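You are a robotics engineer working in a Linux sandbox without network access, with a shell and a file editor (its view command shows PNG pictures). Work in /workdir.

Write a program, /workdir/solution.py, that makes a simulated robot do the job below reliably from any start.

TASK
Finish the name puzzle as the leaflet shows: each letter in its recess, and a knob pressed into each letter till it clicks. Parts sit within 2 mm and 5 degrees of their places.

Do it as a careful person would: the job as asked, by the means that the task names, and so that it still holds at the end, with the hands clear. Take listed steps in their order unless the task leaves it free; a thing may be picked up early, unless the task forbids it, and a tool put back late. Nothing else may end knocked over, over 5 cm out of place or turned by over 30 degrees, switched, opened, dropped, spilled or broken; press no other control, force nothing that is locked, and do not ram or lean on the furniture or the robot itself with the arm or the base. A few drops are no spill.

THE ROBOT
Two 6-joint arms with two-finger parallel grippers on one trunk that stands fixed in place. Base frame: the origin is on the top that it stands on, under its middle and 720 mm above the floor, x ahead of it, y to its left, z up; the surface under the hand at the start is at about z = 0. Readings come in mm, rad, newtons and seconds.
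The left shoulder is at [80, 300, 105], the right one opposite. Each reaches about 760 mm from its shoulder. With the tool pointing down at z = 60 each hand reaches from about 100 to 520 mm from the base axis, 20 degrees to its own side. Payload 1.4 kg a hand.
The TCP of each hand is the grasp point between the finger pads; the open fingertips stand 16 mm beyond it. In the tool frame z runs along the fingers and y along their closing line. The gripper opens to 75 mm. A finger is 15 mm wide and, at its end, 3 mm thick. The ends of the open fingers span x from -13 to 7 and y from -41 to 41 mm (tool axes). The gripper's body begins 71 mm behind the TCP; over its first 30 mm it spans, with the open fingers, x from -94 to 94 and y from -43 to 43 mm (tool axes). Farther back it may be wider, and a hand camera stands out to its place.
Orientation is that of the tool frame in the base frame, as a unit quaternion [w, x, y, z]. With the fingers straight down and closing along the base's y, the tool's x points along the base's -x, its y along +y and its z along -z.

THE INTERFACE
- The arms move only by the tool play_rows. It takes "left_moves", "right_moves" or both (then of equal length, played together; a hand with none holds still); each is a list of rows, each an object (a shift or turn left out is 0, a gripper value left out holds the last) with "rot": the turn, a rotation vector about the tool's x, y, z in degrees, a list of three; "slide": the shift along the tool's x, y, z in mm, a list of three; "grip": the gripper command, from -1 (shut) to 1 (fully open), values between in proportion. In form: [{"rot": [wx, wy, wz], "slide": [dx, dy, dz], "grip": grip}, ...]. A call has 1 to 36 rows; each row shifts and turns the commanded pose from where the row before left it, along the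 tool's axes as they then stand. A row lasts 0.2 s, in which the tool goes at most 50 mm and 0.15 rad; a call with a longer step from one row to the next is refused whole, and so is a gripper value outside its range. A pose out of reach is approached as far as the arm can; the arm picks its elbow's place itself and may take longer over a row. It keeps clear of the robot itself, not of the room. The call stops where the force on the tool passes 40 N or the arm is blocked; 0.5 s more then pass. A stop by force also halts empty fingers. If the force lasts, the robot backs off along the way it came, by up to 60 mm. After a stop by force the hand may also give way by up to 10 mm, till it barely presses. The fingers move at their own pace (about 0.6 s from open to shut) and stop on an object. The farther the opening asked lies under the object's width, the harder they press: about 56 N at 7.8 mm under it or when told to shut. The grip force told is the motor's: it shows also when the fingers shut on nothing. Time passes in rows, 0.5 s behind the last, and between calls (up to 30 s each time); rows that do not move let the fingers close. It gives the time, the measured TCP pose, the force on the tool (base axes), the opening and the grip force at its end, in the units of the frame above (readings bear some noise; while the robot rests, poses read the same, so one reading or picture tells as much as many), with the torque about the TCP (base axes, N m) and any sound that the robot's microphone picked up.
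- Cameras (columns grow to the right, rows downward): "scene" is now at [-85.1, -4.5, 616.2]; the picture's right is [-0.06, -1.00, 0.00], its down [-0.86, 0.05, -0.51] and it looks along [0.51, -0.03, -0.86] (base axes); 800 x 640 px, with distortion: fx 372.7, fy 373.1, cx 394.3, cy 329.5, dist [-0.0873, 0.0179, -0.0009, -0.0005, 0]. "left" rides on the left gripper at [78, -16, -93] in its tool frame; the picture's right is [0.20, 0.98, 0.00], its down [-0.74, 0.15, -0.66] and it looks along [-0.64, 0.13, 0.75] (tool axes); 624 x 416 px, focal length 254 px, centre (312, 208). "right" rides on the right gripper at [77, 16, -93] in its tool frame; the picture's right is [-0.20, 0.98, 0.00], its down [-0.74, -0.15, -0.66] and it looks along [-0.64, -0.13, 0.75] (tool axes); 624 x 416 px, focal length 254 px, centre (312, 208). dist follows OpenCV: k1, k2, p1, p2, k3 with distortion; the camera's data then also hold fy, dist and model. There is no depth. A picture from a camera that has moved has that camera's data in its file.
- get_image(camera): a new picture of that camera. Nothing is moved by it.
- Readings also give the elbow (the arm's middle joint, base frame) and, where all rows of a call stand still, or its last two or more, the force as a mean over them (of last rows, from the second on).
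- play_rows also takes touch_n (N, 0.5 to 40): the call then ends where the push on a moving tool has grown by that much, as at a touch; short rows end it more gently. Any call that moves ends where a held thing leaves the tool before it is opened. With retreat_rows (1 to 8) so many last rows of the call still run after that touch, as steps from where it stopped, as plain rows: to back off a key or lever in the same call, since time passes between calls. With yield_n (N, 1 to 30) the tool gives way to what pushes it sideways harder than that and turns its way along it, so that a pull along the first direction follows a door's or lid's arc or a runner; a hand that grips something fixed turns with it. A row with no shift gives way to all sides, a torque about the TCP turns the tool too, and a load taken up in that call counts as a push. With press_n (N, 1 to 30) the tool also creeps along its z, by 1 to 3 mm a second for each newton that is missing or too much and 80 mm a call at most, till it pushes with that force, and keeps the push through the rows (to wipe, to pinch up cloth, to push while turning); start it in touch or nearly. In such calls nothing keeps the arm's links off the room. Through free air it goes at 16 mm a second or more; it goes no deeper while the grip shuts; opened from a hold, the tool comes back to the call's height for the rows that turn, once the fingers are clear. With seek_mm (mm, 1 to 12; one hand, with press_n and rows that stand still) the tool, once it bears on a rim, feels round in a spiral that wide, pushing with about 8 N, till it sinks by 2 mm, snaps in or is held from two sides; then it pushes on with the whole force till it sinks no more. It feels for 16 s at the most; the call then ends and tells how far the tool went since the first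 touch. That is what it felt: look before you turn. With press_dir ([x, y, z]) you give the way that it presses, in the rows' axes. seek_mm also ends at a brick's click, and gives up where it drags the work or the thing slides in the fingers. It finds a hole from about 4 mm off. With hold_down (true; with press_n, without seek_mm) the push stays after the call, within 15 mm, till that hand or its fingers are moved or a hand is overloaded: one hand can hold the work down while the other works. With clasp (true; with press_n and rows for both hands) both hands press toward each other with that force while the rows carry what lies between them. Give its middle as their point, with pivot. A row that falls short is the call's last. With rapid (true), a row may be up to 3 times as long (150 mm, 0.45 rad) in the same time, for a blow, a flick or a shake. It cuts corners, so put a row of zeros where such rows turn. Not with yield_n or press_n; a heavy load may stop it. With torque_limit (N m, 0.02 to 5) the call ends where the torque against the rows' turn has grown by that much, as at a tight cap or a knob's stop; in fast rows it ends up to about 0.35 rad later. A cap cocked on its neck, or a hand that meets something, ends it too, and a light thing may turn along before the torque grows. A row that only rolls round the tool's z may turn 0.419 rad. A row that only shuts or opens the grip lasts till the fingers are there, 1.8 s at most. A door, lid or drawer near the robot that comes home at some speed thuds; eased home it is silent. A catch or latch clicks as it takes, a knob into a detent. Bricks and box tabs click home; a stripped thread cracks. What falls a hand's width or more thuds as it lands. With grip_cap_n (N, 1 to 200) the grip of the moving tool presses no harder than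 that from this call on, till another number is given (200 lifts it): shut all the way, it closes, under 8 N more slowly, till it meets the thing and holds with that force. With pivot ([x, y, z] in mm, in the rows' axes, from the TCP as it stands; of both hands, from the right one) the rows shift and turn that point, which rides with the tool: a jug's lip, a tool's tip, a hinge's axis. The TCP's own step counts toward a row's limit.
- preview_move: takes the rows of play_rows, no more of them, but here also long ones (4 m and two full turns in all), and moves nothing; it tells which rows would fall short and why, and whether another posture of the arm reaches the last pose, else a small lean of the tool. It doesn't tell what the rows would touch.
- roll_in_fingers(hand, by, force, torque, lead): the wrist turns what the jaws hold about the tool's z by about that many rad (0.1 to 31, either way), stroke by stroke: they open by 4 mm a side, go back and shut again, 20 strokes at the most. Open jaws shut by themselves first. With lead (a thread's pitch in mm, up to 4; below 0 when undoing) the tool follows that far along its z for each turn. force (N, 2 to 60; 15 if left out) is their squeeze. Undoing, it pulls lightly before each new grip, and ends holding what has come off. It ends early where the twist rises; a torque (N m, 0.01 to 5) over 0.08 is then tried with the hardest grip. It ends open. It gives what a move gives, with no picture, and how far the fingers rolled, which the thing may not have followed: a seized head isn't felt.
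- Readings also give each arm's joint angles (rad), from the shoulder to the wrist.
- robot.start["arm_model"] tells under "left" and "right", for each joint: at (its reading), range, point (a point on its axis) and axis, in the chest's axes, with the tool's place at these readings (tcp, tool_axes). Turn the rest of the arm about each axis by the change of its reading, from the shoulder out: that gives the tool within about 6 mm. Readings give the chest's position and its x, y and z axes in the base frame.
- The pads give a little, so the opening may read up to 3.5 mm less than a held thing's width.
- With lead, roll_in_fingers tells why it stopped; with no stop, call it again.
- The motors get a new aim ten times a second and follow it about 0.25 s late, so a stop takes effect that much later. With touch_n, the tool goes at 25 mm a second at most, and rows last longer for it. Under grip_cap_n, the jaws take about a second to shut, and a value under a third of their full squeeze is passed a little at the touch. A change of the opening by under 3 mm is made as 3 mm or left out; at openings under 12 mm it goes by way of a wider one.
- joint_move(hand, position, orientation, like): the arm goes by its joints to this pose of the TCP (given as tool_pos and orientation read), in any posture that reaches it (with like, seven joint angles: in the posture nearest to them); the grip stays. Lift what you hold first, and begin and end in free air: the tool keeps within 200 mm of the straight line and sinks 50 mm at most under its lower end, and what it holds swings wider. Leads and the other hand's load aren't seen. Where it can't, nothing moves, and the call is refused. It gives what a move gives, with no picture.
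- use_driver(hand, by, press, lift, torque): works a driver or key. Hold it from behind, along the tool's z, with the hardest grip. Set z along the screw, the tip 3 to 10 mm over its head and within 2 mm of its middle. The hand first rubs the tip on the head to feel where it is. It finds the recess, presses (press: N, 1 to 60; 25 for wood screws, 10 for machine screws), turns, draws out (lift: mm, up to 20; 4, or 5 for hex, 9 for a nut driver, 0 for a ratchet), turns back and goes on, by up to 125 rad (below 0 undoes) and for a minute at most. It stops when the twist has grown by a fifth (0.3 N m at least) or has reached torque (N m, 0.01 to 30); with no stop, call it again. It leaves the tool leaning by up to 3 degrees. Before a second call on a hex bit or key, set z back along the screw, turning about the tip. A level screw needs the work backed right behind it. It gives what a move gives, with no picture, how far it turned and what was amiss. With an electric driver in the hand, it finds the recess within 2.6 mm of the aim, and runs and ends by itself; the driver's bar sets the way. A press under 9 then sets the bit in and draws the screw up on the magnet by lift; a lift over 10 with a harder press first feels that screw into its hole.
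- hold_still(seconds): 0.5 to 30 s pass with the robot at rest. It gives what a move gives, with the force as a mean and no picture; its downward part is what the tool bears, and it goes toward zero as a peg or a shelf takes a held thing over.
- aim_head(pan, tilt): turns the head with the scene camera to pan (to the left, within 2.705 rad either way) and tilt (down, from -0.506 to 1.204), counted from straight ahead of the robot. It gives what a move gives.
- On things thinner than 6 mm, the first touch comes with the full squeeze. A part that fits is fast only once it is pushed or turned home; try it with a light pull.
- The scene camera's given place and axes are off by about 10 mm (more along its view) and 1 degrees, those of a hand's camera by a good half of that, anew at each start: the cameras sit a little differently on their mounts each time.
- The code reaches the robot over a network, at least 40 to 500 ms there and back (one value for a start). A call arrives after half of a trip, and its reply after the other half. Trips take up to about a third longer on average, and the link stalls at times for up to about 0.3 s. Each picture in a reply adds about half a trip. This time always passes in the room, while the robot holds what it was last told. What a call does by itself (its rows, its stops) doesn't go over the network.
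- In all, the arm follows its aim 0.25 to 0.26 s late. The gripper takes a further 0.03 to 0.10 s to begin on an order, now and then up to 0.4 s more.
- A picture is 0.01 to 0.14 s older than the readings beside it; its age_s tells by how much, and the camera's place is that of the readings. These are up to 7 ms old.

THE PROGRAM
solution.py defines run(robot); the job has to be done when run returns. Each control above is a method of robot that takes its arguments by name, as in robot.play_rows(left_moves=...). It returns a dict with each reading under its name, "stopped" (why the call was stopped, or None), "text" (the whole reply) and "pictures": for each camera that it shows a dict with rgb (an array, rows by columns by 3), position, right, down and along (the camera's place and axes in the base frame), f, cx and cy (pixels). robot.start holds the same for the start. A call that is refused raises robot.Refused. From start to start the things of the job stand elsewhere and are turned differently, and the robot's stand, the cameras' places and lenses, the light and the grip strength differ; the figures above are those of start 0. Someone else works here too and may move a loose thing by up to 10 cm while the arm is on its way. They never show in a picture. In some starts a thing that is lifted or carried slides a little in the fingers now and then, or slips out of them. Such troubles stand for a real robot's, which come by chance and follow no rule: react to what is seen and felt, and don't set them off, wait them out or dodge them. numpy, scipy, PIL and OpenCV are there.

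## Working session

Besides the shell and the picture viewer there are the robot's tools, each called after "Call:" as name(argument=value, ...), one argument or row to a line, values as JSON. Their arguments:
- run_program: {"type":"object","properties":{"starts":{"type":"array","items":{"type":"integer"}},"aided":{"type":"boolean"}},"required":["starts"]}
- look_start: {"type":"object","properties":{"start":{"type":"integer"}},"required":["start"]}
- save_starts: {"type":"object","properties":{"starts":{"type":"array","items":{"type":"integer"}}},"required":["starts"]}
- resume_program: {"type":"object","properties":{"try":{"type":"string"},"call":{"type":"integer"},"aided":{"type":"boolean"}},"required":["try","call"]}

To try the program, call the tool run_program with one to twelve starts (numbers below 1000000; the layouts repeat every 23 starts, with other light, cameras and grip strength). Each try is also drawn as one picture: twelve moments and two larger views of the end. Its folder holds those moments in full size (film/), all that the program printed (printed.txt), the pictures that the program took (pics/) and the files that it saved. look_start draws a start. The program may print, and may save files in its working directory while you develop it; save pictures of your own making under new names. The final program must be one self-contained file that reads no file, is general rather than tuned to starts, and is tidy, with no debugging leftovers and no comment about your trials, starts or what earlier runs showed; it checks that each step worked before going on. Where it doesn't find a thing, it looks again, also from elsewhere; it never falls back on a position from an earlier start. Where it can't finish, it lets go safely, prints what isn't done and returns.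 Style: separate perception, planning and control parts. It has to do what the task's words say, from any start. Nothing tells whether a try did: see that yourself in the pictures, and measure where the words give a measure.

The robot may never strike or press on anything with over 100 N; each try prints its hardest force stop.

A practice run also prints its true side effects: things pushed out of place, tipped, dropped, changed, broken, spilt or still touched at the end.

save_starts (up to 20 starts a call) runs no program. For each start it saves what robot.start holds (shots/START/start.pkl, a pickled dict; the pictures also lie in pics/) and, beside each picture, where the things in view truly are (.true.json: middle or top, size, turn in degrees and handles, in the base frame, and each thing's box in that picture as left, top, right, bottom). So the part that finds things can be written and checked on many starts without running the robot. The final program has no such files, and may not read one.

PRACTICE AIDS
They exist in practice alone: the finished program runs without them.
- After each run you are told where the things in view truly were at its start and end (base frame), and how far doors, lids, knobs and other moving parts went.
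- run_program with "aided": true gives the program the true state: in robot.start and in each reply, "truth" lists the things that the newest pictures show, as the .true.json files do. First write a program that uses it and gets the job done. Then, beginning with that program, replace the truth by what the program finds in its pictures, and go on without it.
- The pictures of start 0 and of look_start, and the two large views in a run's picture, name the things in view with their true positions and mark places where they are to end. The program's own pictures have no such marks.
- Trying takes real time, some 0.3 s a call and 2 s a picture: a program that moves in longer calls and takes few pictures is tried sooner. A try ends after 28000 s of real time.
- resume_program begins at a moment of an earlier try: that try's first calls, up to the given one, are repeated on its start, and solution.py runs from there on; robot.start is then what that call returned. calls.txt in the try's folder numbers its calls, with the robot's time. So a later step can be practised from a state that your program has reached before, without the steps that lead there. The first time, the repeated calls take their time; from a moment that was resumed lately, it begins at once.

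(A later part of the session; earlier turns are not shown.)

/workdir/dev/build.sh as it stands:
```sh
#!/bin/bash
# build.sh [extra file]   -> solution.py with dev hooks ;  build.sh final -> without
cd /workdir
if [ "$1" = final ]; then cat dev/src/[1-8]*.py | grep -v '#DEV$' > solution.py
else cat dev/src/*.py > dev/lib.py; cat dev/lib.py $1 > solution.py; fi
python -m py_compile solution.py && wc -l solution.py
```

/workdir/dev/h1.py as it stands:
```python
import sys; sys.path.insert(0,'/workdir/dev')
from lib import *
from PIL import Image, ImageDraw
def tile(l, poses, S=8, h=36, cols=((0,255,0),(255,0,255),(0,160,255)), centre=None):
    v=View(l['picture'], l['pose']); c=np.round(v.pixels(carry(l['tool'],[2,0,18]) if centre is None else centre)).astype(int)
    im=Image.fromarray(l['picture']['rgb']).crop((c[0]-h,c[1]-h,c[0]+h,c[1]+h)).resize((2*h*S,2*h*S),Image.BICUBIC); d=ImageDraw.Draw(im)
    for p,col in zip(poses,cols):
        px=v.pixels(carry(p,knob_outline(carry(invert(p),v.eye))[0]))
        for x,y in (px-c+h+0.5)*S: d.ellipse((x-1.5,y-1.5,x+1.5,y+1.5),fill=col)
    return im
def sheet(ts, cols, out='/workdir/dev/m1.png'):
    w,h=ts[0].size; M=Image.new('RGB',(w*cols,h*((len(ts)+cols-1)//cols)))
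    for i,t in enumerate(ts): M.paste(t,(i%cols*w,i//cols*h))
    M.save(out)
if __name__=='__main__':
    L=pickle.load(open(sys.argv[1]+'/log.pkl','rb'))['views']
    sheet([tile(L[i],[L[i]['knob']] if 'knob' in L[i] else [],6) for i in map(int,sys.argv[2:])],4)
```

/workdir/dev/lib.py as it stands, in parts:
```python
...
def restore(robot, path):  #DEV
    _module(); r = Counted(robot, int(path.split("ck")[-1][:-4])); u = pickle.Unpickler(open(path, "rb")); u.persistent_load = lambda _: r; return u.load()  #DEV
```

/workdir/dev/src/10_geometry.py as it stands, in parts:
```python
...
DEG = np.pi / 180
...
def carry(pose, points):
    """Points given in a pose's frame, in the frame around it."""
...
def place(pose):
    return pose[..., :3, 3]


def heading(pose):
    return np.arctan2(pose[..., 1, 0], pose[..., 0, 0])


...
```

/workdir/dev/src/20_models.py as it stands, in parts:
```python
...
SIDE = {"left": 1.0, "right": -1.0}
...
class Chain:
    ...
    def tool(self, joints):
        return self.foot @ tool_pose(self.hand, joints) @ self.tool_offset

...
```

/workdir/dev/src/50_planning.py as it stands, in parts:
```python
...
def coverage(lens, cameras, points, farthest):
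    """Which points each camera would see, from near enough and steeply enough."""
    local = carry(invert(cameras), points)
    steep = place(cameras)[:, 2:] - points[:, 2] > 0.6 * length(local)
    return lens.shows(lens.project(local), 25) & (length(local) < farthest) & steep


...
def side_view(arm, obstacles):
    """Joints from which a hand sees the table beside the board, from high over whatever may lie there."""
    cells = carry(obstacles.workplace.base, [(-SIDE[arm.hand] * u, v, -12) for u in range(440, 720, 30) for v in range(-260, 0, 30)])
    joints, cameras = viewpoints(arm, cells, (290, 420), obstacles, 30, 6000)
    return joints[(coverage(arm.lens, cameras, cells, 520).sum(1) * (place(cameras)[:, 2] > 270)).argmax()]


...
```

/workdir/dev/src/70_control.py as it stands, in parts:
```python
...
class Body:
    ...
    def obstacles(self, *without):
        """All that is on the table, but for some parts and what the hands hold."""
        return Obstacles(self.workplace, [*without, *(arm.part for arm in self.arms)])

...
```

```bash
cd /workdir && sed -n 300,560p dev/src/80_job.py; cat dev/src/95_dev.py; cat dev/tr.sh; cat dev/ov.py
```

```text
        arm.part, arm.held = part, invert(arm.tool) @ part.pose

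    def check_hold(self, arm):
        """See how a part sits in the fingers now; the view is given back for further use."""
        require(arm.opening > 6, f"the {arm.part.name} has slipped out")
        if isinstance(arm.part, Knob):
            view = arm.look(margin=1)
            held = find_held_knob(view, arm.tool, arm.held)
        else:
            view = arm.look()
            held = find_held_letter(view, arm.part.name, arm.tool, arm.held)
        require(held is not None, f"the {arm.part.name} is not seen well in the fingers")
        arm.held, arm.part.pose = held, arm.tool @ held
        if arm.part.name == "knob": trace("   held knob", place(held), swing_of(held) / DEG, held[1, 2] / DEG, arm.opening); LOG[-1]["knobs"] = [arm.part.pose]  #DEV
        else: LOG[-1]["letter"] = (arm.part.name, arm.part.pose)  #DEV
        view.hide_part(arm.part)
        view.hide_knobs(self.workplace)
        return view

    def aim(self, arm, goal, find_mouth, rim):
        """The tool pose that has the held part's foot in the mouth of a hole, as a new view shows both.

        A view tells badly how far off the foot is.  The tool's pose at a touch on the hole's rim tells that.
        """
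        view = self.check_hold(arm)
        mouth, foot = find_mouth(view), carry(arm.held, arm.part.foot)
        if isinstance(arm.part, Letter):
            goal = mouth @ invert(arm.held)
            require(self.body.obstacles().room_of_arm(arm.chain, arm.chain.joints_for(goal), arm.opening) > 3,
                    f"the {arm.part.name} has slid too far in the fingers")
        else:
            require((goal @ arm.held)[2, 2] < -np.cos(9 * DEG), "the knob has swung in the fingers")
        seen = carry(arm.tool, foot)
        if rim is not None:
            seen = view.on_plane(view.pixels(seen), mouth[2, 3] + seen[2] - carry(rim, foot)[2])
        trace("   aim", seen - place(mouth), "depth", seen[2] - carry(arm.tool, foot)[2])  #DEV
        return shift(place(mouth) - carry(goal @ invert(arm.tool), seen)) @ goal

    def work_in(self, arm, goal, find_mouth, depth, lookout, offset=None):
        """Lower the held part from over a hole to some depth in it, with a last look from a small height.

        With an offset, the part first feels for the rim there.  Where it stays on the rim, it is lifted and aimed anew.
        """
        goal, rim, left = self.aim(arm, goal, find_mouth, None), None, 0.0
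        for along, across in self.AIMS:
            foot = carry(arm.held, arm.part.foot)
            arm.slide(raised(goal, left + lookout + 4))
            if rim is None and offset is not None:
                left = arm.lower(raised(goal @ shift(offset), -depth), foot, 1.2, 2.5, depth) - depth
            else:
                arm.lower(raised(goal, left + lookout), foot, 1.0, 2.0)
                goal = self.aim(arm, goal, find_mouth, rim)
                left = arm.lower(shift(carry(turn(Z, heading(goal)), [along, across, -depth])) @ goal, foot, 0.5, 2.0, depth) - depth
                if left < -2.7:
                    trace("   in", left, along, across)  #DEV
                    return
            trace("   left", left)  #DEV
            require(left < 6, f"something lies in the way of the {arm.part.name}")
            if rim is None or left > 0:
                rim = arm.tool
            else:
                left = 0.0
        raise Setback(f"the {arm.part.name} does not go in")

    def lay_down(self, arm, tool):
        """Lay a held part on the board, and let it go there."""
        require(tool is not None, f"there is no free spot for the {arm.part.name}")
        self.body.hover(arm, tool, HOVER)
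        arm.slide(raised(tool, 12))
        left = arm.lower(raised(tool, -4), place(arm.held), 2.5, 3.0, 4)
        trace("   laid", left - 4, place(tool))  #DEV
        require(left < 10, f"something lies where the {arm.part.name} was to go")
        arm.part.pose = arm.tool @ arm.held
        arm.let_go(4)
        arm.rise(HOVER)

    def push_aside(self, part, pick_cost):
        """Push a part with the shut fingers to where it can be taken."""
        plan = plan_push(part, self.body.arms, self.body.obstacles(part), pick_cost)
        require(plan, f"the {part.name} can neither be taken nor pushed")
        arm, start, end = plan
        trace("   push", arm.hand, carry(start, FINGER_END * Z), carry(end, FINGER_END * Z), start[:3, 2])  #DEV
        arm.grip(0, FIRM_GRIP)
        self.body.hover(arm, start, LOW_HOVER)
        require(arm.lower(start, FINGER_END * Z, 2.0, 3.0) < 4, "something is in the way of the fingers")
        way = place(end) - place(start)
        arm.guide([*between(start, end, np.linspace(0, 1, int(length(way) / 4) + 2)), end], FINGER_END * Z)
        part.pose = shift(way - 7 * unit(way)) @ part.pose
        arm.slide(shift(-3 * unit(way)) @ arm.tool)
        arm.rise(LOW_HOVER)

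    # ---- letters

    def do_letter(self, letter):
        self.scout.inspect_letter(letter)
        if letter.seated:
            return
        moves = plan_letter(letter, self.body.arms, self.body.obstacles(letter))
        if not moves:
            self.push_aside(letter, letter_pick_cost)
            return
        move = self.choose(moves)
        trace("   move", move.arm.hand, move.final, move.cost, move.grasp.width, move.grasp.gap, np.arcsin(move.grasp.tool[2, 0]) / DEG)  #DEV
        self.take_letter(move.arm, letter, move.grasp)
        if move.final:
            self.seat_letter(move.arm, letter, move.goal)
        else:
            self.lay_down(move.arm, move.goal @ invert(move.arm.held))

    def take_letter(self, arm, letter, grasp):
        arm.grip(grasp.width + 2 * grasp.gap)
        self.body.hover(arm, letter.pose @ grasp.tool, HOVER)
        fit = fit_letter(arm.look(), letter.name, letter.pose, (8, 5, 3, 2, 2), trust((4, 4, 1.5), (0.02, 0.02, 0.05)))
        trace("   hover", D(invert(letter.pose) @ fit.pose), fit.support, fit.count); LOG[-1]["letter"] = (letter.name, fit.pose)  #DEV
        require(fit.support > 0.5 and fit.count >= 25, f"the {letter.name} is not seen under the hand")
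        letter.pose = fit.pose
        goal = letter.pose @ grasp.tool
        arm.slide(raised(goal, 13))
        require(arm.lower(goal, FINGER_END * Z, 1.2, 3.0) < 3.5, "something is in the way of the fingers")
        offset = place(invert(arm.tool) @ goal) * [1, 0, 1]
        self.shut_on(arm, letter, grasp.width)
        arm.held = shift(offset) @ invert(grasp.tool)
        arm.rise(HOVER)
        self.check_hold(arm)

    def seat_letter(self, arm, letter, seat):
        flip = invert(seat_pose(self.workplace.base, letter.name)) @ seat

        def find_mouth(view):
            return raised(find_seat(view, letter.name, self.workplace, True) @ flip, RECESS_DEPTH)
        self.body.hover(arm, seat @ invert(arm.held), HOVER + 10)
        self.work_in(arm, None, find_mouth, RECESS_DEPTH, 3.0, offset=[1.5, 2.5, 0])
        letter.pose = seat
        arm.let_go(3)
        arm.rise(HOVER)
        require(self.scout.confirm_seat(self.scout.look(arm), letter), f"the {letter.name} is not seen lying in its recess")

    # ---- knobs

    def do_knob(self, letter):
        if not self.workplace.knobs:
            self.scout.knobs_on_base |= self.setbacks > 1
            self.scout.search(letter.middle, 140)
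            require(self.workplace.knobs, "no further knob is to be found")
        knob = self.scout.inspect_knob(min(self.workplace.knobs, key=lambda knob: self.trouble_with(knob, letter)))
        moves = plan_knob(knob, letter.mouth, self.body.arms, self.body.obstacles(knob), 8)
        if not moves or (self.setbacks % 3 == 2 and min(move.cost for move in moves) > 6):
            self.push_aside(knob, knob_pick_cost)
            return
        move = self.choose(moves)
        trace("   move", move.arm.hand, move.final, move.cost, move.grasp.gap, swing_of(invert(move.grasp.tool)) / DEG, (knob.pose @ move.grasp.tool)[2, :2] / DEG, place(invert(move.grasp.tool)))  #DEV
        self.take_knob(move.arm, knob, move.grasp)
        if move.final:
            self.swing_knob(move.arm)
            self.insert_knob(move.arm, letter)
        else:
            self.lay_down(move.arm, plan_laying(move.arm, self.body.obstacles()))

    def trouble_with(self, knob, letter):
        """How awkward a knob is for a letter; those behind the base go first, while no knobs stand in the way."""
        moves = plan_knob(knob, letter.mouth, self.body.arms, self.body.obstacles(knob), 1)
        u, v, _ = carry(invert(self.workplace.base), knob.middle)
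        return (min([move.cost for move in moves], default=16) + 60 * max(0.55 - knob.clarity, 0)
                - 12 * (abs(u) < 200 and v > 0) + RANDOM.uniform(0, 2 * self.setbacks))

    def take_knob(self, arm, knob, grasp):
        opening = grasp.width + 2 * grasp.gap
        arm.grip(opening)
        self.body.hover(arm, knob.pose @ grasp.tool, LOW_HOVER + 2.5)
        view = arm.look(margin=1)
        seen = find_knob_again(view, knob.pose)
        trace("   hover", seen is not None and D(invert(knob.pose) @ seen)); LOG[-1]["knobs"] = [knob.pose if seen is None else seen]  #DEV
        require(seen is not None, "the knob is not seen under the hand")
        knob.pose = seen
        tips = carry(knob.pose @ grasp.tool, fingertips(opening))
        beyond = 5.0 * ((tips[:, 2] - self.workplace.floor(tips, 1.5)).min() < 1.5)
        sight = view.eye - place(knob.pose)
        for again in (True, False):
            left = arm.lower(raised(knob.pose @ grasp.tool, -beyond), FINGER_END * Z, 1.2, 3.0, beyond + 8) - beyond
            trace("   touch", left, beyond)  #DEV
            require(left < 5, "something is in the way of the fingers")
            correction = sight / sight[2] * left * bool(beyond)  # a touch of the floor tells how far off the knob is
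            knob.pose = shift(correction) @ knob.pose
            if length(correction[:2]) < 1.5 or not again:
                break
            arm.rise(6)
        self.shut_on(arm, knob, grasp.width)
        arm.held = shift(place(arm.held) * [1, 0, 1]) @ turn(Y, swing_of(arm.held))
        trace("   expected", place(arm.held), swing_of(arm.held) / DEG)  #DEV
        arm.rise(LOW_HOVER + 2.5)
        self.check_hold(arm)

    def swing_knob(self, arm):
        """Swing the held knob into line with the fingers."""
        for _ in range(5):
            if is_in_line(arm.held):
                break
            _, face, lean = plan_pivot(arm, arm.held, self.body.obstacles())
            require(face is not None, "there is no place to swing the knob")
            trace("   pivot", place(invert(self.workplace.base) @ face), lean / DEG)  #DEV
            back = -face[:3, 0]
            self.body.hover(arm, shift(5 * back) @ pivot_path(face, arm.held, lean, np.zeros(1))[0], 14)
            face = shift(sighting_error(self.check_hold(arm), self.workplace, place(face))) @ face
            path = pivot_path(face, arm.held, lean, np.linspace(0, 1, int(abs(swing_of(arm.held) - GOOD_SWING) / (6 * DEG)) + 3))
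            run_up = shift([5 * back + Z, 2 * back]) @ path[0]
            arm.grip(0, LIGHT_GRIP)
            arm.lower(run_up[0], carry(arm.held, KNOB_TIP * Z), 1.5, 4.0)
            arm.guide([*run_up, *path, path[-1], path[-1]], place(arm.held))
            arm.grip(0, FIRM_GRIP)
            arm.held = shift(place(arm.held)) @ turn(Y, GOOD_SWING)
            arm.slide(shift(5 * back) @ arm.tool)
            arm.rise(HOVER)
            self.check_hold(arm)
            require(arm.held[2, 3] < FINGER_END - 2.3, "the knob is sliding out of the fingers")
        require(is_in_line(arm.held), "the knob does not swing into line")

    def insert_knob(self, arm, letter):
        def find_mouth(view):
            fit = fit_letter(view, letter.name, letter.pose, (6, 4, 3, 2, 2), trust((2, 2, 0.7), (0.005, 0.005, 0.03)))
            trace("   letter", D(invert(letter.pose) @ fit.pose), fit.support, fit.count); LOG[-1]["letter"] = (letter.name, fit.pose)  #DEV
            letter.seated = fit.support > 0.5 and fit.count >= 20
            require(letter.seated, f"the {letter.name} is not seen under the knob")
            return replace(letter, pose=fit.pose).mouth
        cost, goal = plan_insertion(arm, arm.held, letter.mouth, self.body.obstacles())
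        require(np.isfinite(cost), "the knob can't be brought to its hole as it is held")
        self.body.hover(arm, goal, HOVER)
        snaps = arm.snaps
        self.work_in(arm, goal, find_mouth, PEG_LENGTH - 3, 12.0)
        if arm.snaps == snaps:
            gone = arm.press(carry(arm.held, Knob.foot), 9)
            require(gone < 9 or arm.snaps > snaps, "the knob gives way in the fingers")
        self.workplace.forget(arm.part)
        letter.has_knob, letter.clicked = True, arm.snaps > snaps
        arm.let_go(6)
        arm.rise(HOVER)

    def press_knob(self, letter):
        """Press home, with the shut fingers, a knob that was left in its hole without a click."""
        plans = [(*plan_insertion(arm, AT_FINGERTIPS, letter.mouth, self.body.obstacles(letter)), arm) for arm in self.body.arms]
        cost, goal, arm = min(plans, key=lambda plan: plan[0] + RANDOM.uniform(0, 2 * self.setbacks))
        require(np.isfinite(cost), "the knob can't be reached")
        arm.grip(0, FIRM_GRIP)
        self.body.hover(arm, goal, LOW_HOVER)
        snaps = arm.snaps
        letter.has_knob = arm.lower(raised(goal, -6), FINGER_END * Z, 1.0, 2.5, 8) > 2
        self.scout.knobs_on_base |= not letter.has_knob
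        require(letter.has_knob, "no knob stands in the hole")
        arm.press(FINGER_END * Z, 7)
        letter.clicked = arm.snaps > snaps
        arm.rise(HOVER)
        require(letter.clicked, "the knob does not click")


def run(robot):
    job = Job(Counted(robot))  #DEV
    try: return job.run()  #DEV
    finally: trace_save(base=job.workplace and job.workplace.base)  #DEV
    Job(robot).run()
import pickle, time, zlib, traceback  #DEV
np.set_printoptions(precision=2, suppress=True, linewidth=200)  #DEV
LOG = []  #DEV
PLAYS = []  #DEV
NOTES = []  #DEV
def trace(*a): NOTES.append(f"[{len(LOG)}] " + " ".join(f"{x:.2f}" if isinstance(x, float) else str(x) for x in a)); open("trace.txt", "a").write(NOTES[-1] + "\n")  #DEV
def trace_view(arm, picture, view): LOG.append(dict(hand=arm and arm.hand, picture=picture, pose=view.pose, opening=arm and arm.opening, mount=arm and arm.camera_on_tool, tool=arm and arm.tool, time=arm and arm.reply["time_s"]))  #DEV
def trace_save(**k): pickle.dump(dict(views=LOG, plays=PLAYS, **k), open("log.pkl", "wb"))  #DEV
def trace_play(a, n): PLAYS.append(dict(hand=a.hand, n=n, cmd=a.command, q=a.readings, tool=a.tool, f=a.reply[a.hand + "_contact_force"], t=a.reply[a.hand + "_wrist_torque"], time=a.reply["time_s"], note=len(NOTES)))  #DEV
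def D(p): return untwist(p) * [1, 1, 1, 57.3, 57.3, 57.3]  #DEV
class Counted:  #DEV
    def __init__(s, robot, n=0): s.r, s.n, s.start, s.Refused = robot, n, robot.start, robot.Refused  #DEV
    def __getattr__(s, k):  #DEV
        def call(**a):  #DEV
            s.n += 1  #DEV
            return getattr(s.r, k)(**a)  #DEV
        return call  #DEV
def _module():  #DEV
    import sys, types  #DEV
    for n in (__name__, "<run_path>"): m = sys.modules.setdefault(n, types.ModuleType(n)); m.__dict__.update(globals())  #DEV
def checkpoint(job):  #DEV
    _module(); r = job.body.robot; p = pickle.Pickler(open(f"ck{r.n}.pkl", "wb")); p.persistent_id = lambda o: "robot" if o is r else None; p.dump(job); trace("checkpoint", r.n)  #DEV
def restore(robot, path):  #DEV
    _module(); r = Counted(robot, int(path.split("ck")[-1][:-4])); u = pickle.Unpickler(open(path, "rb")); u.persistent_load = lambda _: r; return u.load()  #DEV
#!/bin/bash
# tr.sh rundir [from] [to] : short trace
awk -v a=${2:-0} -v b=${3:-9999} '/^\[[0-9]+\]/{k=substr($1,2)+0; if(k>=a&&k<=b)print}' /workdir/runs/$1/trace.txt | grep -v "      lower\|      guide\|      press\|   base \|checkpoint\|       held\|       seat\|       again" | sed 's/  */ /g' | cut -c1-150
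import sys; sys.path.insert(0,'/workdir/dev')
from lib import *
import lib
lib.trace=lambda *a:None
from PIL import Image, ImageDraw
from h1 import sheet
def load(r):
    import glob
    return pickle.load(open(glob.glob(f'/workdir/runs/{r}*/log.pkl')[0],'rb'))
def mkview(l,m=3):
    v=View(l['picture'],l['pose'])
    if l['hand']: v.hide_hand(l['mount'],l['opening'],m)
    return v
LAST={}
_fp=lib.fit_pose
def fp(view,pose,measure,reaches,prior,expected=None):
    f=_fp(view,pose,measure,reaches,prior,expected); LAST['e']=measure(f.pose,2); LAST['pose']=f.pose; return f
lib.fit_pose=fp
def draw(v,centre,h=70,S=3.4,text='',img=None,edges=True):
    c=np.round(v.pixels(centre)).astype(int)
    im=Image.fromarray(np.uint8(v.rgb if img is None else np.dstack([img*255]*3))).crop((c[0]-h,c[1]-h,c[0]+h,c[1]+h)).resize((int(2*h*S),)*2,Image.BICUBIC); d=ImageDraw.Draw(im)
    if edges:
        e=LAST['e']; px=v.pixels(carry(LAST['pose'],e.points))
        for (x,y),f,o in zip((px-c+h+0.5)*S,e.found,e.offsets): d.ellipse((x-1.5,y-1.5,x+1.5,y+1.5),fill=(0,255,255) if not f else (0,255,0) if abs(o)<0.9 else (255,0,255))
    d.text((3,3),text,fill=(255,255,255),stroke_width=1,stroke_fill=(0,0,0))
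    return im
```

```bash
cd /workdir && ls runs | tail -12 && ls runs/024_start24 && cat dev/n35.py && cat dev/src/40_parts.py
```

```text
023_start1
023_start12
023_start6
024_start24
024_start26
024_start29
024_start30
024_start32
024_start34
024_start38
024_start42
025_start0
calls.txt
ck121.pkl
ck1296.pkl
ck1349.pkl
ck140.pkl
ck1476.pkl
ck1650.pkl
ck1804.pkl
ck1852.pkl
ck197.pkl
ck2012.pkl
ck2063.pkl
ck2250.pkl
ck2430.pkl
ck2434.pkl
ck2612.pkl
ck270.pkl
ck2788.pkl
ck2920.pkl
ck2924.pkl
ck3096.pkl
ck3211.pkl
ck368.pkl
ck405.pkl
ck68.pkl
ck705.pkl
ck997.pkl
film
film.png
log.pkl
pics
printed.txt
solution.py
trace.txt
from ov import *
import sys,glob
ims=[]
for f in sorted(glob.glob('/workdir/runs/024*/log.pkl')):
    G=pickle.load(open(f,'rb')); W=Workplace(G['base']); yb=G['base'][1,3]
    sh=np.array([140,yb+590,0])
    best=min(((length(carry(p['tool'],[0,0,16])-sh),p['time'],carry(p['tool'],[0,0,16])) for p in G['plays']),key=lambda x:x[0])
    k=[i for i,l in enumerate(G['views']) if l['hand']=='left'][0]
    print(f[18:29],round(yb),'nearest tips',best,k,place(G['views'][k]['tool']))
    v=mkview(G['views'][k]); im=Image.fromarray(np.uint8(v.rgb)).resize((468,312)); d=ImageDraw.Draw(im)
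    for o in find_clutter(v,W): d.polygon([tuple(p) for p in v.pixels(at_height(o,6))*0.75],outline=(255,0,0))
    d.text((3,3),f[18:29]); ims.append(im)
sheet(ims,3)
# ======================================================================================
# Perception: letters
# ======================================================================================


def letter_outline(name, eye):
    """Edge points of a letter's top for an eye in its frame, and which of them border on something else than its sides."""
    outline = OUTLINES[name]
    points, along, normals = along_sides(outline, 2.0, 1.5)
    steepness = ((eye[:2] - points) * normals).sum(1) / (eye[2] - LETTER_THICKNESS)
    beside = at_height(points + 1.5 * normals, LETTER_THICKNESS)
    past = [beside + (beside - eye) * depth / (eye[2] - LETTER_THICKNESS) for depth in np.linspace(0, LETTER_THICKNESS, 5)]
    free = (steepness <= 0) & np.all([depth_in(outline, points) < -0.5 for points in past], axis=0)
    keep, ring = free | (np.abs(steepness) > 0.2), circle(12)
    points = np.r_[at_height(points[keep], LETTER_THICKNESS - LETTER_BEVEL),
                   at_height(HOLES[name] + HOLE_RADIUS * ring, LETTER_THICKNESS - 0.3)]
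    return (points, at_height(np.r_[along[keep], ring[:, ::-1] * [-1, 1]], 0), at_height(np.r_[normals[keep], -ring], 0),
            np.r_[free[keep], np.ones(len(ring), bool)])


def letter_edges(view, colour, name, pose, reach):
    """Look for the border of a letter's colour and, once close, for the edges between its top and its sides."""
    points, along, outward, on_outline = letter_outline(name, carry(invert(pose), view.eye))
    keep = view.sees(carry(pose, points)) & (on_outline | (reach < 4))
    pixels, normals = view.edge_normals(pose, points[keep], along[keep], outward[keep])
    across = slopes(view.smooth, pixels, normals, reach)
    offsets, peaks = strongest(np.maximum(-across @ TINTS[name], 0) + 0.5 * length(across) * ~on_outline[keep, None])
    found = (peaks > 2.5) & (lookup(colour, pixels + (offsets[:, None] - 2.5) * normals) > 0.15)
    return Edges(points[keep], normals, offsets, found, on_outline[keep])


def fit_letter(view, name, pose, reaches, prior):
    colour = blurred(view.colour(name, 14), 0.8)
    return fit_pose(view, pose, lambda pose, reach: letter_edges(view, colour, name, pose, reach), reaches, prior)


def find_seat(view, name, workplace, is_empty):
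    """A letter's pose in its recess as a view has it, by the rims; its neighbours count less, since they have some play."""
    filled = [Letter(letter.name, seat_pose(workplace.base, letter.name)) for letter in workplace.letters.values()
              if (not is_empty if letter.name == name else letter.seated)]
    empty = [other for other in NAME if all(letter.name != other for letter in filled)]
    colours = {letter.name: blurred(view.colour(letter.name, 14), 0.8) for letter in filled
               if 0 < abs(RECESS_PLACES[letter.name] - RECESS_PLACES[name]) < 140}
    bare, to_base = view.without(filled), invert(seat_pose(np.eye(4), name))

    def measure(seat, reach):
        sets = [rim_edges(bare, empty, seat @ to_base, reach).picked(to_base)]
        for other, colour in colours.items():
            frame = seat_pose(to_base, other)
            sets.append(letter_edges(view, colour, other, seat @ frame, reach).picked(frame, 2 + 4 * is_empty))
        return Edges(*map(np.concatenate, zip(*sets)))
    seat = seat_pose(workplace.base, name)
    fit = fit_pose(view, seat, measure, (6, 4, 3, 2, 2), trust((1.5, 1.5, 0.7), 0.003))
    trace("      seat", fit.support, fit.count, D(invert(seat) @ fit.pose))  #DEV
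    return fit.pose if fit.support > 0.45 and fit.count >= 12 else seat


def letter_template(name, angle, sweep, cell, half):
    """A letter seen in its top's plane, where its foot seems swept aside: 1 on it, -1 beside it."""
    top = carry(turn(Z, angle), at_height(OUTLINES[name], 0))[:, :2]
    body = np.zeros((2 * half + 1,) * 2, np.uint8)
    for share in np.linspace(0, 1, 6):
        fill(body, (top + share * sweep) / cell + half)
    return ((2.0 * body - cv2.dilate(body, np.ones((11, 11)))) / body.sum()).astype(np.float32)


def find_letter(view, name, workplace, near, radius):
    """The best fit of a letter that lies within a radius of a place, or None."""
    cell, half, window = 1.5, 38, 50
    frame = shift(at_height(near, BOARD_TOP + LETTER_THICKNESS))
    colour, seen = view.flattened(np.minimum(2 * view.colour(name), 1), frame, (radius + window * cell,) * 2, cell)
    evidence = ((2 * colour - 1) * seen).astype(np.float32)
    heaps = (cv2.blur(colour * seen, (27, 27)) - cv2.blur(colour * seen, (91, 91)))[window:-window, window:-window]
    trials = []
    for _ in range(4):
        _, height, _, (column, row) = cv2.minMaxLoc(heaps)
        cv2.circle(heaps, (column, row), 22, 0.0, -1)
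        spot = place(frame) + [column * cell - radius, row * cell - radius, 0]
        if height < 0.12 or not workplace.in_work_area(spot):
            continue
        patch = evidence[row:row + 2 * window + 1, column:column + 2 * window + 1]
        sweep = (view.eye - spot)[:2] * LETTER_THICKNESS / (view.eye[2] - BOARD_TOP)
        for angle in np.arange(0, 360, 8) * DEG:
            scores = cv2.matchTemplate(patch, letter_template(name, angle, sweep, cell, half), cv2.TM_CCORR)
            _, score, _, corner = cv2.minMaxLoc(scores)
            top = spot + at_height((np.array(corner) + half - window) * cell, 0)
            top += (view.eye - top) * (workplace.floor(top) - BOARD_TOP) / (view.eye - top)[2]
            trials.append((score, shift(top - LETTER_THICKNESS * Z) @ turn(Z, angle)))
    fits = []
    for score, pose in sorted(trials, key=lambda trial: -trial[0])[:4]:
        if score > 0.25:
            reach = np.clip(round(5 * view.scale(place(pose))), 3, 9)
            fits.append(fit_letter(view, name, pose, (reach, reach, 4, 3, 2, 2), trust((20, 20, 4), (0.1, 0.1, 0.3))))
    fits = [fit for fit in fits if fit.support > 0.62 and fit.count >= 45]
    return max(fits, key=lambda fit: fit.count * fit.support, default=None)


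def seat_misfit(view, name, workplace):
    """How far a letter's corners seem to be from their places in the recess, in units of what a view can tell."""
    seat = find_seat(view, name, workplace, False)
    fit = fit_letter(view, name, seat, (6, 4, 3, 2, 2), trust(3, 0.05))
    corners = at_height(OUTLINES[name], LETTER_THICKNESS)
    misses, sights = carry(fit.pose, corners) - carry(seat, corners), unit(view.eye - carry(seat, corners))
    misfit = np.hypot(length(np.cross(misses, sights)) / 0.7, (misses * sights).sum(1) / 1.8).max()
    trace("   recess", name, fit.support, fit.count, D(invert(seat) @ fit.pose), misses[:, 2].max(), "misfit", misfit)  #DEV
    return misfit if fit.support > 0.6 and fit.count >= 35 else np.inf


def sighting_error(view, workplace, point):
    """How far from where it is thought to be a view shows the seated letter nearest to a point."""
    letter = min((letter for letter in workplace.letters.values() if letter.seated), key=lambda letter: length(letter.middle - point))
    fit = fit_letter(view, letter.name, letter.pose, (6, 4, 3, 2, 2), trust((2, 2, 1.5), (0.005, 0.005, 0.02)))
    trace("   sighted", letter.name, fit.support, fit.count, place(fit.pose) - place(letter.pose))  #DEV
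    return (place(fit.pose) - place(letter.pose)) * (fit.support > 0.7 and fit.count >= 20)


def find_held_letter(view, name, tool, expected):
    """The pose in the tool's frame of a letter between the fingers, which may have slid; or None."""
    fits = []
    for reaches, turns in (((7, 5, 3, 2, 2), (0.015, 0.06, 0.015)), ((14, 10, 7, 5, 3, 2, 2), (0.08, 0.25, 0.1))):
        prior = trust_moved(trust((reaches[0] / 2, 0.6, reaches[0] / 3), turns), expected)
        fits.append(fit_letter(view, name, tool @ expected, reaches, prior))
        trace("      held", fits[-1].support, fits[-1].count, D(expected @ invert(tool @ expected) @ fits[-1].pose @ invert(expected)))  #DEV
    fit = fits[int(fits[1].count > 1.15 * fits[0].count)]
    return invert(tool) @ fit.pose if fit.support > 0.4 and fit.count >= 25 else None


def find_clutter(view, workplace):
    """Outlines of the heaps of cloth on the table; they have the Z's colour, but are too big for it."""
    frame = workplace.base @ shift([0, -110, BOARD_TOP - BASE_TOP])
    flat, seen = view.flattened(view.colour("Z", 10), frame, (760, 190), 2.0)
    cloth = cv2.morphologyEx(((flat > 0.3) & seen).astype(np.uint8), cv2.MORPH_CLOSE, np.ones((5, 5)))
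    outlines = cv2.findContours(cv2.morphologyEx(cloth, cv2.MORPH_OPEN, np.ones((19, 19))), cv2.RETR_EXTERNAL, cv2.CHAIN_APPROX_SIMPLE)[0]
    return [carry(frame, at_height(hull(outline) * 2 - [760, 190], 0))[:, :2]
            for outline in outlines if cv2.contourArea(outline) * 4 > 5000]
```

```bash
cd /workdir && cat dev/src/45_knobs.py
```

```text
# ======================================================================================
# Perception: knobs
# ======================================================================================


def knob_surface():
    """Rows (z, radius, slant of the normal) along a knob's profile, its rims included."""
    steps = np.diff(KNOB_PROFILE, axis=0)
    slants = np.arctan2(-steps[:, 1], steps[:, 0])
    rows = [(*(corner + share * step), slant) for corner, step, slant in zip(KNOB_PROFILE, steps, slants)
            for share in np.arange(0.2, length(step), 0.4) / length(step)]
    rims = zip(KNOB_PROFILE, np.r_[-np.pi / 2, slants], np.r_[slants, np.pi / 2])
    return np.array(rows + [(*corner, slant) for corner, first, last in rims for slant in np.arange(first, last, 0.02)])


KNOB_SURFACE = knob_surface()


def knob_outline(eye):
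    """Points, directions and normals of a knob's outline for an eye in its frame."""
    z, radius, slant = np.tile(KNOB_SURFACE, (2, 1)).T
    cosine = (radius - np.tan(slant) * (eye[2] - z)) / max(length(eye[:2]), 1e-6)
    around = np.arctan2(eye[1], eye[0]) + np.repeat([-1, 1], len(z) // 2) * np.arccos(np.clip(cosine, -1, 1))
    outward = np.c_[np.cos(around), np.sin(around)]
    points = at_height(outward * radius[:, None], z)[np.abs(cosine) < 1]
    normals = at_height(outward * np.cos(slant)[:, None], np.sin(slant))[np.abs(cosine) < 1]
    spaced = np.unique(np.round(points / 1.3) @ [1, 100, 10000], return_index=True)[1]
    points, normals = points[spaced], normals[spaced]
    sights = unit(eye - points)
    ray = (points + 0.4 * normals)[:, None] + np.arange(-24, 25, 1.5)[:, None] * sights[:, None]
    free = np.all(length(ray[..., :2]) > np.interp(ray[..., 2], *KNOB_PROFILE.T, left=0, right=0), axis=1)
    return points[free], np.cross(normals, sights)[free], normals[free]


def opponents(image):
    """A picture's brightness, and how much each pixel is warm and is green."""
    return np.log(image + 25) @ np.array([(1 / 3, 1.5, -0.75), (1 / 3, 0, 1.5), (1 / 3, -1.5, -0.75)], np.float32)


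def edge_field(image, floor):
    """The directions of edges, doubled, as vectors whose length is near 1 on a clear edge."""
    down, right = np.gradient(image, axis=(0, 1))
    energy = (down ** 2 + right ** 2).sum(2)
    doubled = np.dstack([(right ** 2 - down ** 2).sum(2), (2 * right * down).sum(2)])
    return (doubled / (0.6 * energy + 0.4 * blurred(energy, 2) + floor ** 2)[..., None]).astype(np.float32)


def sharp_edges(view):
    """The field of sharp edges, less the even grain of the wood."""
    channels = opponents(view.rgb)
    field = edge_field(blurred(channels, 0.8) - blurred(channels, 3), 0.02) * (view.hidden == 0)[..., None]
    return field - blurred(field, 8)


def doubled(normals):
    return np.c_[normals[:, 0] ** 2 - normals[:, 1] ** 2, 2 * normals.prod(1)]


def match_knob(view, field, poses, radius):
    """The best score of some knob poses, each slid within a radius, with that pose and its slide in pixels."""
    middle = carry(poses[0], KNOB_MIDDLE)
    reach, half = (int(size * view.scale(middle)) + 1 for size in (radius, 26))
    centre = np.round(view.pixels(middle)).astype(int)
    patch = cv2.warpAffine(field, np.c_[np.eye(2), reach + half - centre], (2 * (reach + half) + 1,) * 2)
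    matches = []
    for pose in poses:
        pixels, normals = view.edge_normals(pose, *knob_outline(carry(invert(pose), view.eye)))
        columns, rows = np.clip(np.round(pixels).astype(int) - centre + half, 0, 2 * half).T
        template = np.zeros((2 * half + 1, 2 * half + 1, 2), np.float32)
        np.add.at(template, (rows, columns), doubled(normals))
        _, total, _, corner = cv2.minMaxLoc(cv2.matchTemplate(patch, template, cv2.TM_CCORR))
        matches.append((total - 0.22 * len(pixels), total / len(pixels), pose, np.array(corner) - reach))
    return max(matches, key=lambda match: match[0])[1:]


def fit_knob(view, pose, reaches, prior, expected=None):
    """Fit a knob to the edges around it."""
    def measure(pose, reach):
        points, along, outward = knob_outline(carry(invert(pose), view.eye))
        keep = view.sees(carry(pose, points))
        pixels, normals = view.edge_normals(pose, points[keep], along[keep], outward[keep])
        across = slopes(view.smooth, pixels, normals, reach)
        offsets, peaks = strongest(np.hypot(length(across), 2 * (across[..., 0] - across[..., 2])))
        return Edges(points[keep], normals, offsets, peaks > 4, np.ones(keep.sum()))
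    return fit_pose(view, pose, measure, reaches, prior, expected)


def knob_agreement(view, field, pose):
    """The points of a knob's outline that are in sight, and how well the picture's edges follow each."""
    points, along, outward = knob_outline(carry(invert(pose), view.eye))
    pixels, normals = view.edge_normals(pose, points, along, outward)
    agreement = np.max([(lookup(field, pixels + step * normals) * doubled(normals)).sum(1) for step in (-0.6, 0, 0.6)], axis=0)
    return points[view.shows(pixels)], np.minimum(agreement, 1)[view.shows(pixels)]


def knob_likeness(view, field, pose):
    """How clearly a knob shows at a pose: it has edges on all sides and the colour of wood."""
    points, agreement = knob_agreement(view, field, pose)
    sideways = points @ np.cross(Z, carry(invert(pose), view.eye)) > 0
    quarters = 2 * (points[:, 2] > KNOB_MIDDLE[2] - 2) + sideways
    scores = np.sort([agreement[quarters == quarter].sum() / max((quarters == quarter).sum(), 4) for quarter in range(4)])
    red, green, blue = np.percentile(lookup(view.smooth, view.pixels(carry(pose, np.outer(np.arange(-3, 19), Z)))), 30, axis=0)
    wooden = red > 40 and 0.25 < blue / red < 0.93 and 0.2 < (green - blue) / (red - blue) < 0.95
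    return (scores.mean() + scores[:2].mean()) / 2 * wooden


def knob_spots(view, workplace, near, radius):
    """Places within a radius where edges of many directions lie close together, the likeliest first."""
    frame = shift(at_height(near, BOARD_TOP + 4))
    flat, seen = view.flattened(view.smooth, frame, (radius, radius))
    field = edge_field(blurred(opponents(flat), 1.2), 0.02) * cv2.erode(seen.astype(np.uint8), np.ones((5, 5)))[..., None]
    corners = blurred(length(field), 8) - length(blurred(field, 8))
    rows, columns = np.nonzero((corners == cv2.dilate(corners, np.ones((25, 25)))) & (corners > 0.05) & seen)
    spots = place(frame) + at_height(np.c_[columns, rows][np.argsort(-corners[rows, columns])] - radius, 0)
    steep = view.eye[2] - spots[:, 2] > 0.5 * length(view.eye - spots)
    return spots[steep & workplace.in_work_area(spots)]


def settled(view, pose, workplace):
    """A lying knob's pose, moved along the lines of sight till it rests on the floor, where that is even."""
    ends = carry(pose, np.outer([0, KNOB_SHOULDER], Z))
    floors = np.r_[workplace.floor(ends, -2), workplace.floor(ends, 2)]
    if np.ptp(floors) > 0:
        return pose
    head, shoulder = view.on_plane(view.pixels(ends), floors[0] + HEAD_RADIUS - [0, KNOB_SHOULDER * np.sin(KNOB_DROOP)])
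    return lying_knob(head, np.arctan2(*(shoulder - head)[1::-1]))


def find_standing_knob(view, field, mouth):
    """The knob that stands in a hole; its clarity is low if there is none."""
    pose = standing_knob(mouth)
    if not view.sees(carry(pose, Knob.shell)).all():
        return Knob(pose, 0.0)
    slide = match_knob(view, field, pose[None], 5)[2]
    ends = view.on_plane(view.pixels(place(pose)) + np.array([0 * slide, slide]), pose[2, 3])
    fit = fit_knob(view, shift(ends[1] - ends[0]) @ pose, (2, 2), trust((3, 3, 0.7), 0.01))
    return Knob(fit.pose, knob_likeness(view, field, fit.pose))


def find_knobs(view, workplace, near, radius, on_base=False):
    """The loose knobs that stand in the stands, or lie within a radius of a place."""
    field, found = sharp_edges(view), []
    standing = [find_standing_knob(view, field, mouth) for mouth in workplace.stands]
    if any(knob.clarity for knob in standing): trace("   stands", np.array([knob.clarity for knob in standing]))  #DEV
    kept = [knob for knob in standing if knob.clarity > 0.5]
    for knob in kept:
        view.hide_part(knob)
    view.hide_things(workplace, base_too=not on_base)
    field = sharp_edges(view)
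    for spot in knob_spots(view, workplace, near, radius)[:40 if on_base else 16]:
        middle = view.on_plane(view.pixels(spot), workplace.floor(spot) + HEAD_RADIUS - 0.8)
        score, pose, slide = match_knob(view, field, lying_knob(middle, np.arange(0, 360, 12) * DEG) @ shift(-KNOB_MIDDLE), 17)
        if score > 0.3:
            ends = view.on_plane(view.pixels(middle) + np.array([0 * slide, slide]), middle[2])
            fit = fit_knob(view, shift(ends[1] - ends[0]) @ pose, (3, 2, 2), trust((3, 5, 5), (0.3, 0.15, 0.01)))
            found.append(Knob(settled(view, fit.pose, workplace), knob_likeness(view, field, fit.pose)))
    for knob in sorted(found, key=lambda knob: -knob.clarity):
        if knob.clarity > 0.39 and all(length(knob.middle - other.middle) > 14 for other in kept):
            kept.append(knob)
    return kept


def find_knob_again(view, expected):
    """The pose of a knob that is still within some mm of where it was, at the same height; or None."""
    field = sharp_edges(view)
    slide = match_knob(view, field, expected[None], 5)[2]
    ends = view.on_plane(view.pixels(place(expected)) + np.array([0 * slide, slide]), expected[2, 3])
    prior = trust_moved(trust((3, 3, 0.3), (0.03, 0.03, 0.1)), shift(-place(expected)) @ expected) + trust(100, (1, 1, 0.01))
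    fit = fit_knob(view, shift(ends[1] - ends[0]) @ expected, (3, 2, 2), prior)
    agreement = knob_agreement(view, field, fit.pose)[1]
    trace("      again", agreement.mean(), len(agreement), fit.support)  #DEV
    return fit.pose if len(agreement) >= 20 and agreement.mean() > 0.36 else None


def find_held_knob(view, tool, expected):
    """The pose in the tool's frame of a knob between the fingers, however it has swung; or None."""
    field, head = sharp_edges(view), shift(place(expected) * [1, 0, 1])
    found = []
    for swings, radius, bonus in ((np.array([swing_of(expected)]), 1.5, 2), (np.arange(-12, 113, 4) * DEG, 4, 0),
                                  (np.arange(-96, -12, 8) * DEG, 3, 0)):
        _, pose, slide = match_knob(view, field, tool @ head @ turn(Y, swings), radius)
        slid = shift(view.pose[:3, :2] @ slide / view.scale(place(pose))) @ pose
        prior = trust_moved(trust((1.8, 0.7, 0.8), 1), turn(Y, swing_of(invert(tool) @ pose))) + trust(100, (0.08, 0.2, 0.01))
        fit = fit_knob(view, slid, (2, 2, 2), prior, pose)
        agreement = knob_agreement(view, field, fit.pose)[1]
        trace("      held", agreement.mean(), len(agreement), fit.support, place(invert(tool) @ fit.pose), swing_of(invert(tool) @ fit.pose) / DEG)  #DEV
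        found.append(((agreement - 0.3).sum() + bonus, agreement.mean(), invert(tool) @ fit.pose))
    _, clearness, held = max(found, key=lambda option: option[0])
    return held if clearness > 0.35 else None
```

```bash
cd /workdir && cat > dev/u1.py <<'EOF'
from ov import *
import glob, time
class FakeRobot:
    start=None; Refused=Exception
def rest(path):
    j=restore(FakeRobot(),path)
    for a in j.body.arms: a.chain.berth=0.0
    return j
if __name__=='__main__':
  ims=[]
  for r in sorted(glob.glob('/workdir/runs/024*')):
    cks=sorted(glob.glob(r+'/ck*.pkl'),key=lambda p:int(p.split('ck')[-1][:-4]))
    j=rest(cks[0]); W=j.workplace; W.clutter=[]; W.knobs=[]
    yb=W.base[1,3]
    out=[]
    for arm in j.body.arms:
        t=time.time()
        ob=j.body.obstacles()
        q=side_view(arm,ob)
        cam=arm.chain.tool(q)@arm.camera_on_tool
        cells = carry(W.base, [(-SIDE[arm.hand] * u, v, -12) for u in range(440, 720, 30) for v in range(-260, 0, 30)])
        cov=coverage(arm.lens,cam[None],cells,520)[0]
        sh=np.array([(140+a,yb+590+b,20) for a in (-100,0,100) for b in (-120,0,120)],float)
        cs=coverage(arm.lens,cam[None],sh,700)[0]
        out.append(f"{arm.hand} cam {place(cam).round()} tcp {place(arm.chain.tool(q)).round()} cov {cov.mean():.2f} shirt {cs.mean():.2f} t {time.time()-t:.1f}")
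    print(r[-11:],round(yb),round(heading(W.base)/DEG),out)
EOF
dev/build.sh && python dev/u1.py
```

```text
2581 solution.py
024_start24 -47 -89 ['left cam [207. 501. 365.] tcp [156. 526. 251.] cov 0.92 shirt 0.89 t 0.1', 'right cam [  12. -528.  364.] tcp [  74. -545.  247.] cov 0.94 shirt 0.00 t 0.1']
024_start26 154 -89 ['left cam [-37. 637. 355.] tcp [ 45. 656. 259.] cov 0.96 shirt 0.89 t 0.1', 'right cam [ 181. -460.  293.] tcp [ 167. -483.  171.] cov 0.87 shirt 0.00 t 0.1']
024_start29 149 -90 ['left cam [ 53. 597. 379.] tcp [102. 615. 253.] cov 0.93 shirt 0.89 t 0.1', 'right cam [ 308. -369.  277.] tcp [ 252. -430.  200.] cov 0.86 shirt 0.00 t 0.1']
024_start30 -51 -90 ['left cam [343. 497. 295.] tcp [265. 551. 212.] cov 0.94 shirt 0.89 t 0.1', 'right cam [   4. -553.  355.] tcp [  67. -568.  248.] cov 0.92 shirt 0.00 t 0.1']
024_start32 154 -90 ['left cam [301. 559. 336.] tcp [230. 616. 251.] cov 0.94 shirt 0.89 t 0.1', 'right cam [ 332. -508.  289.] tcp [ 266. -527.  188.] cov 0.83 shirt 0.00 t 0.1']
024_start34 -51 -89 ['left cam [248. 482. 316.] tcp [193. 529. 224.] cov 0.91 shirt 0.89 t 0.1', 'right cam [ 291. -517.  299.] tcp [ 217. -552.  216.] cov 0.92 shirt 0.00 t 0.1']
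024_start38 -54 -91 ['left cam [212. 409. 323.] tcp [174. 432. 219.] cov 0.87 shirt 0.89 t 0.1', 'right cam [ 261. -441.  332.] tcp [ 210. -530.  243.] cov 0.92 shirt 0.00 t 0.1']
024_start42 -50 -90 ['left cam [ -4. 570. 302.] tcp [ 31. 535. 183.] cov 0.89 shirt 0.78 t 0.1', 'right cam [ 286. -567.  329.] tcp [ 236. -611.  231.] cov 0.90 shirt 0.00 t 0.1']
```

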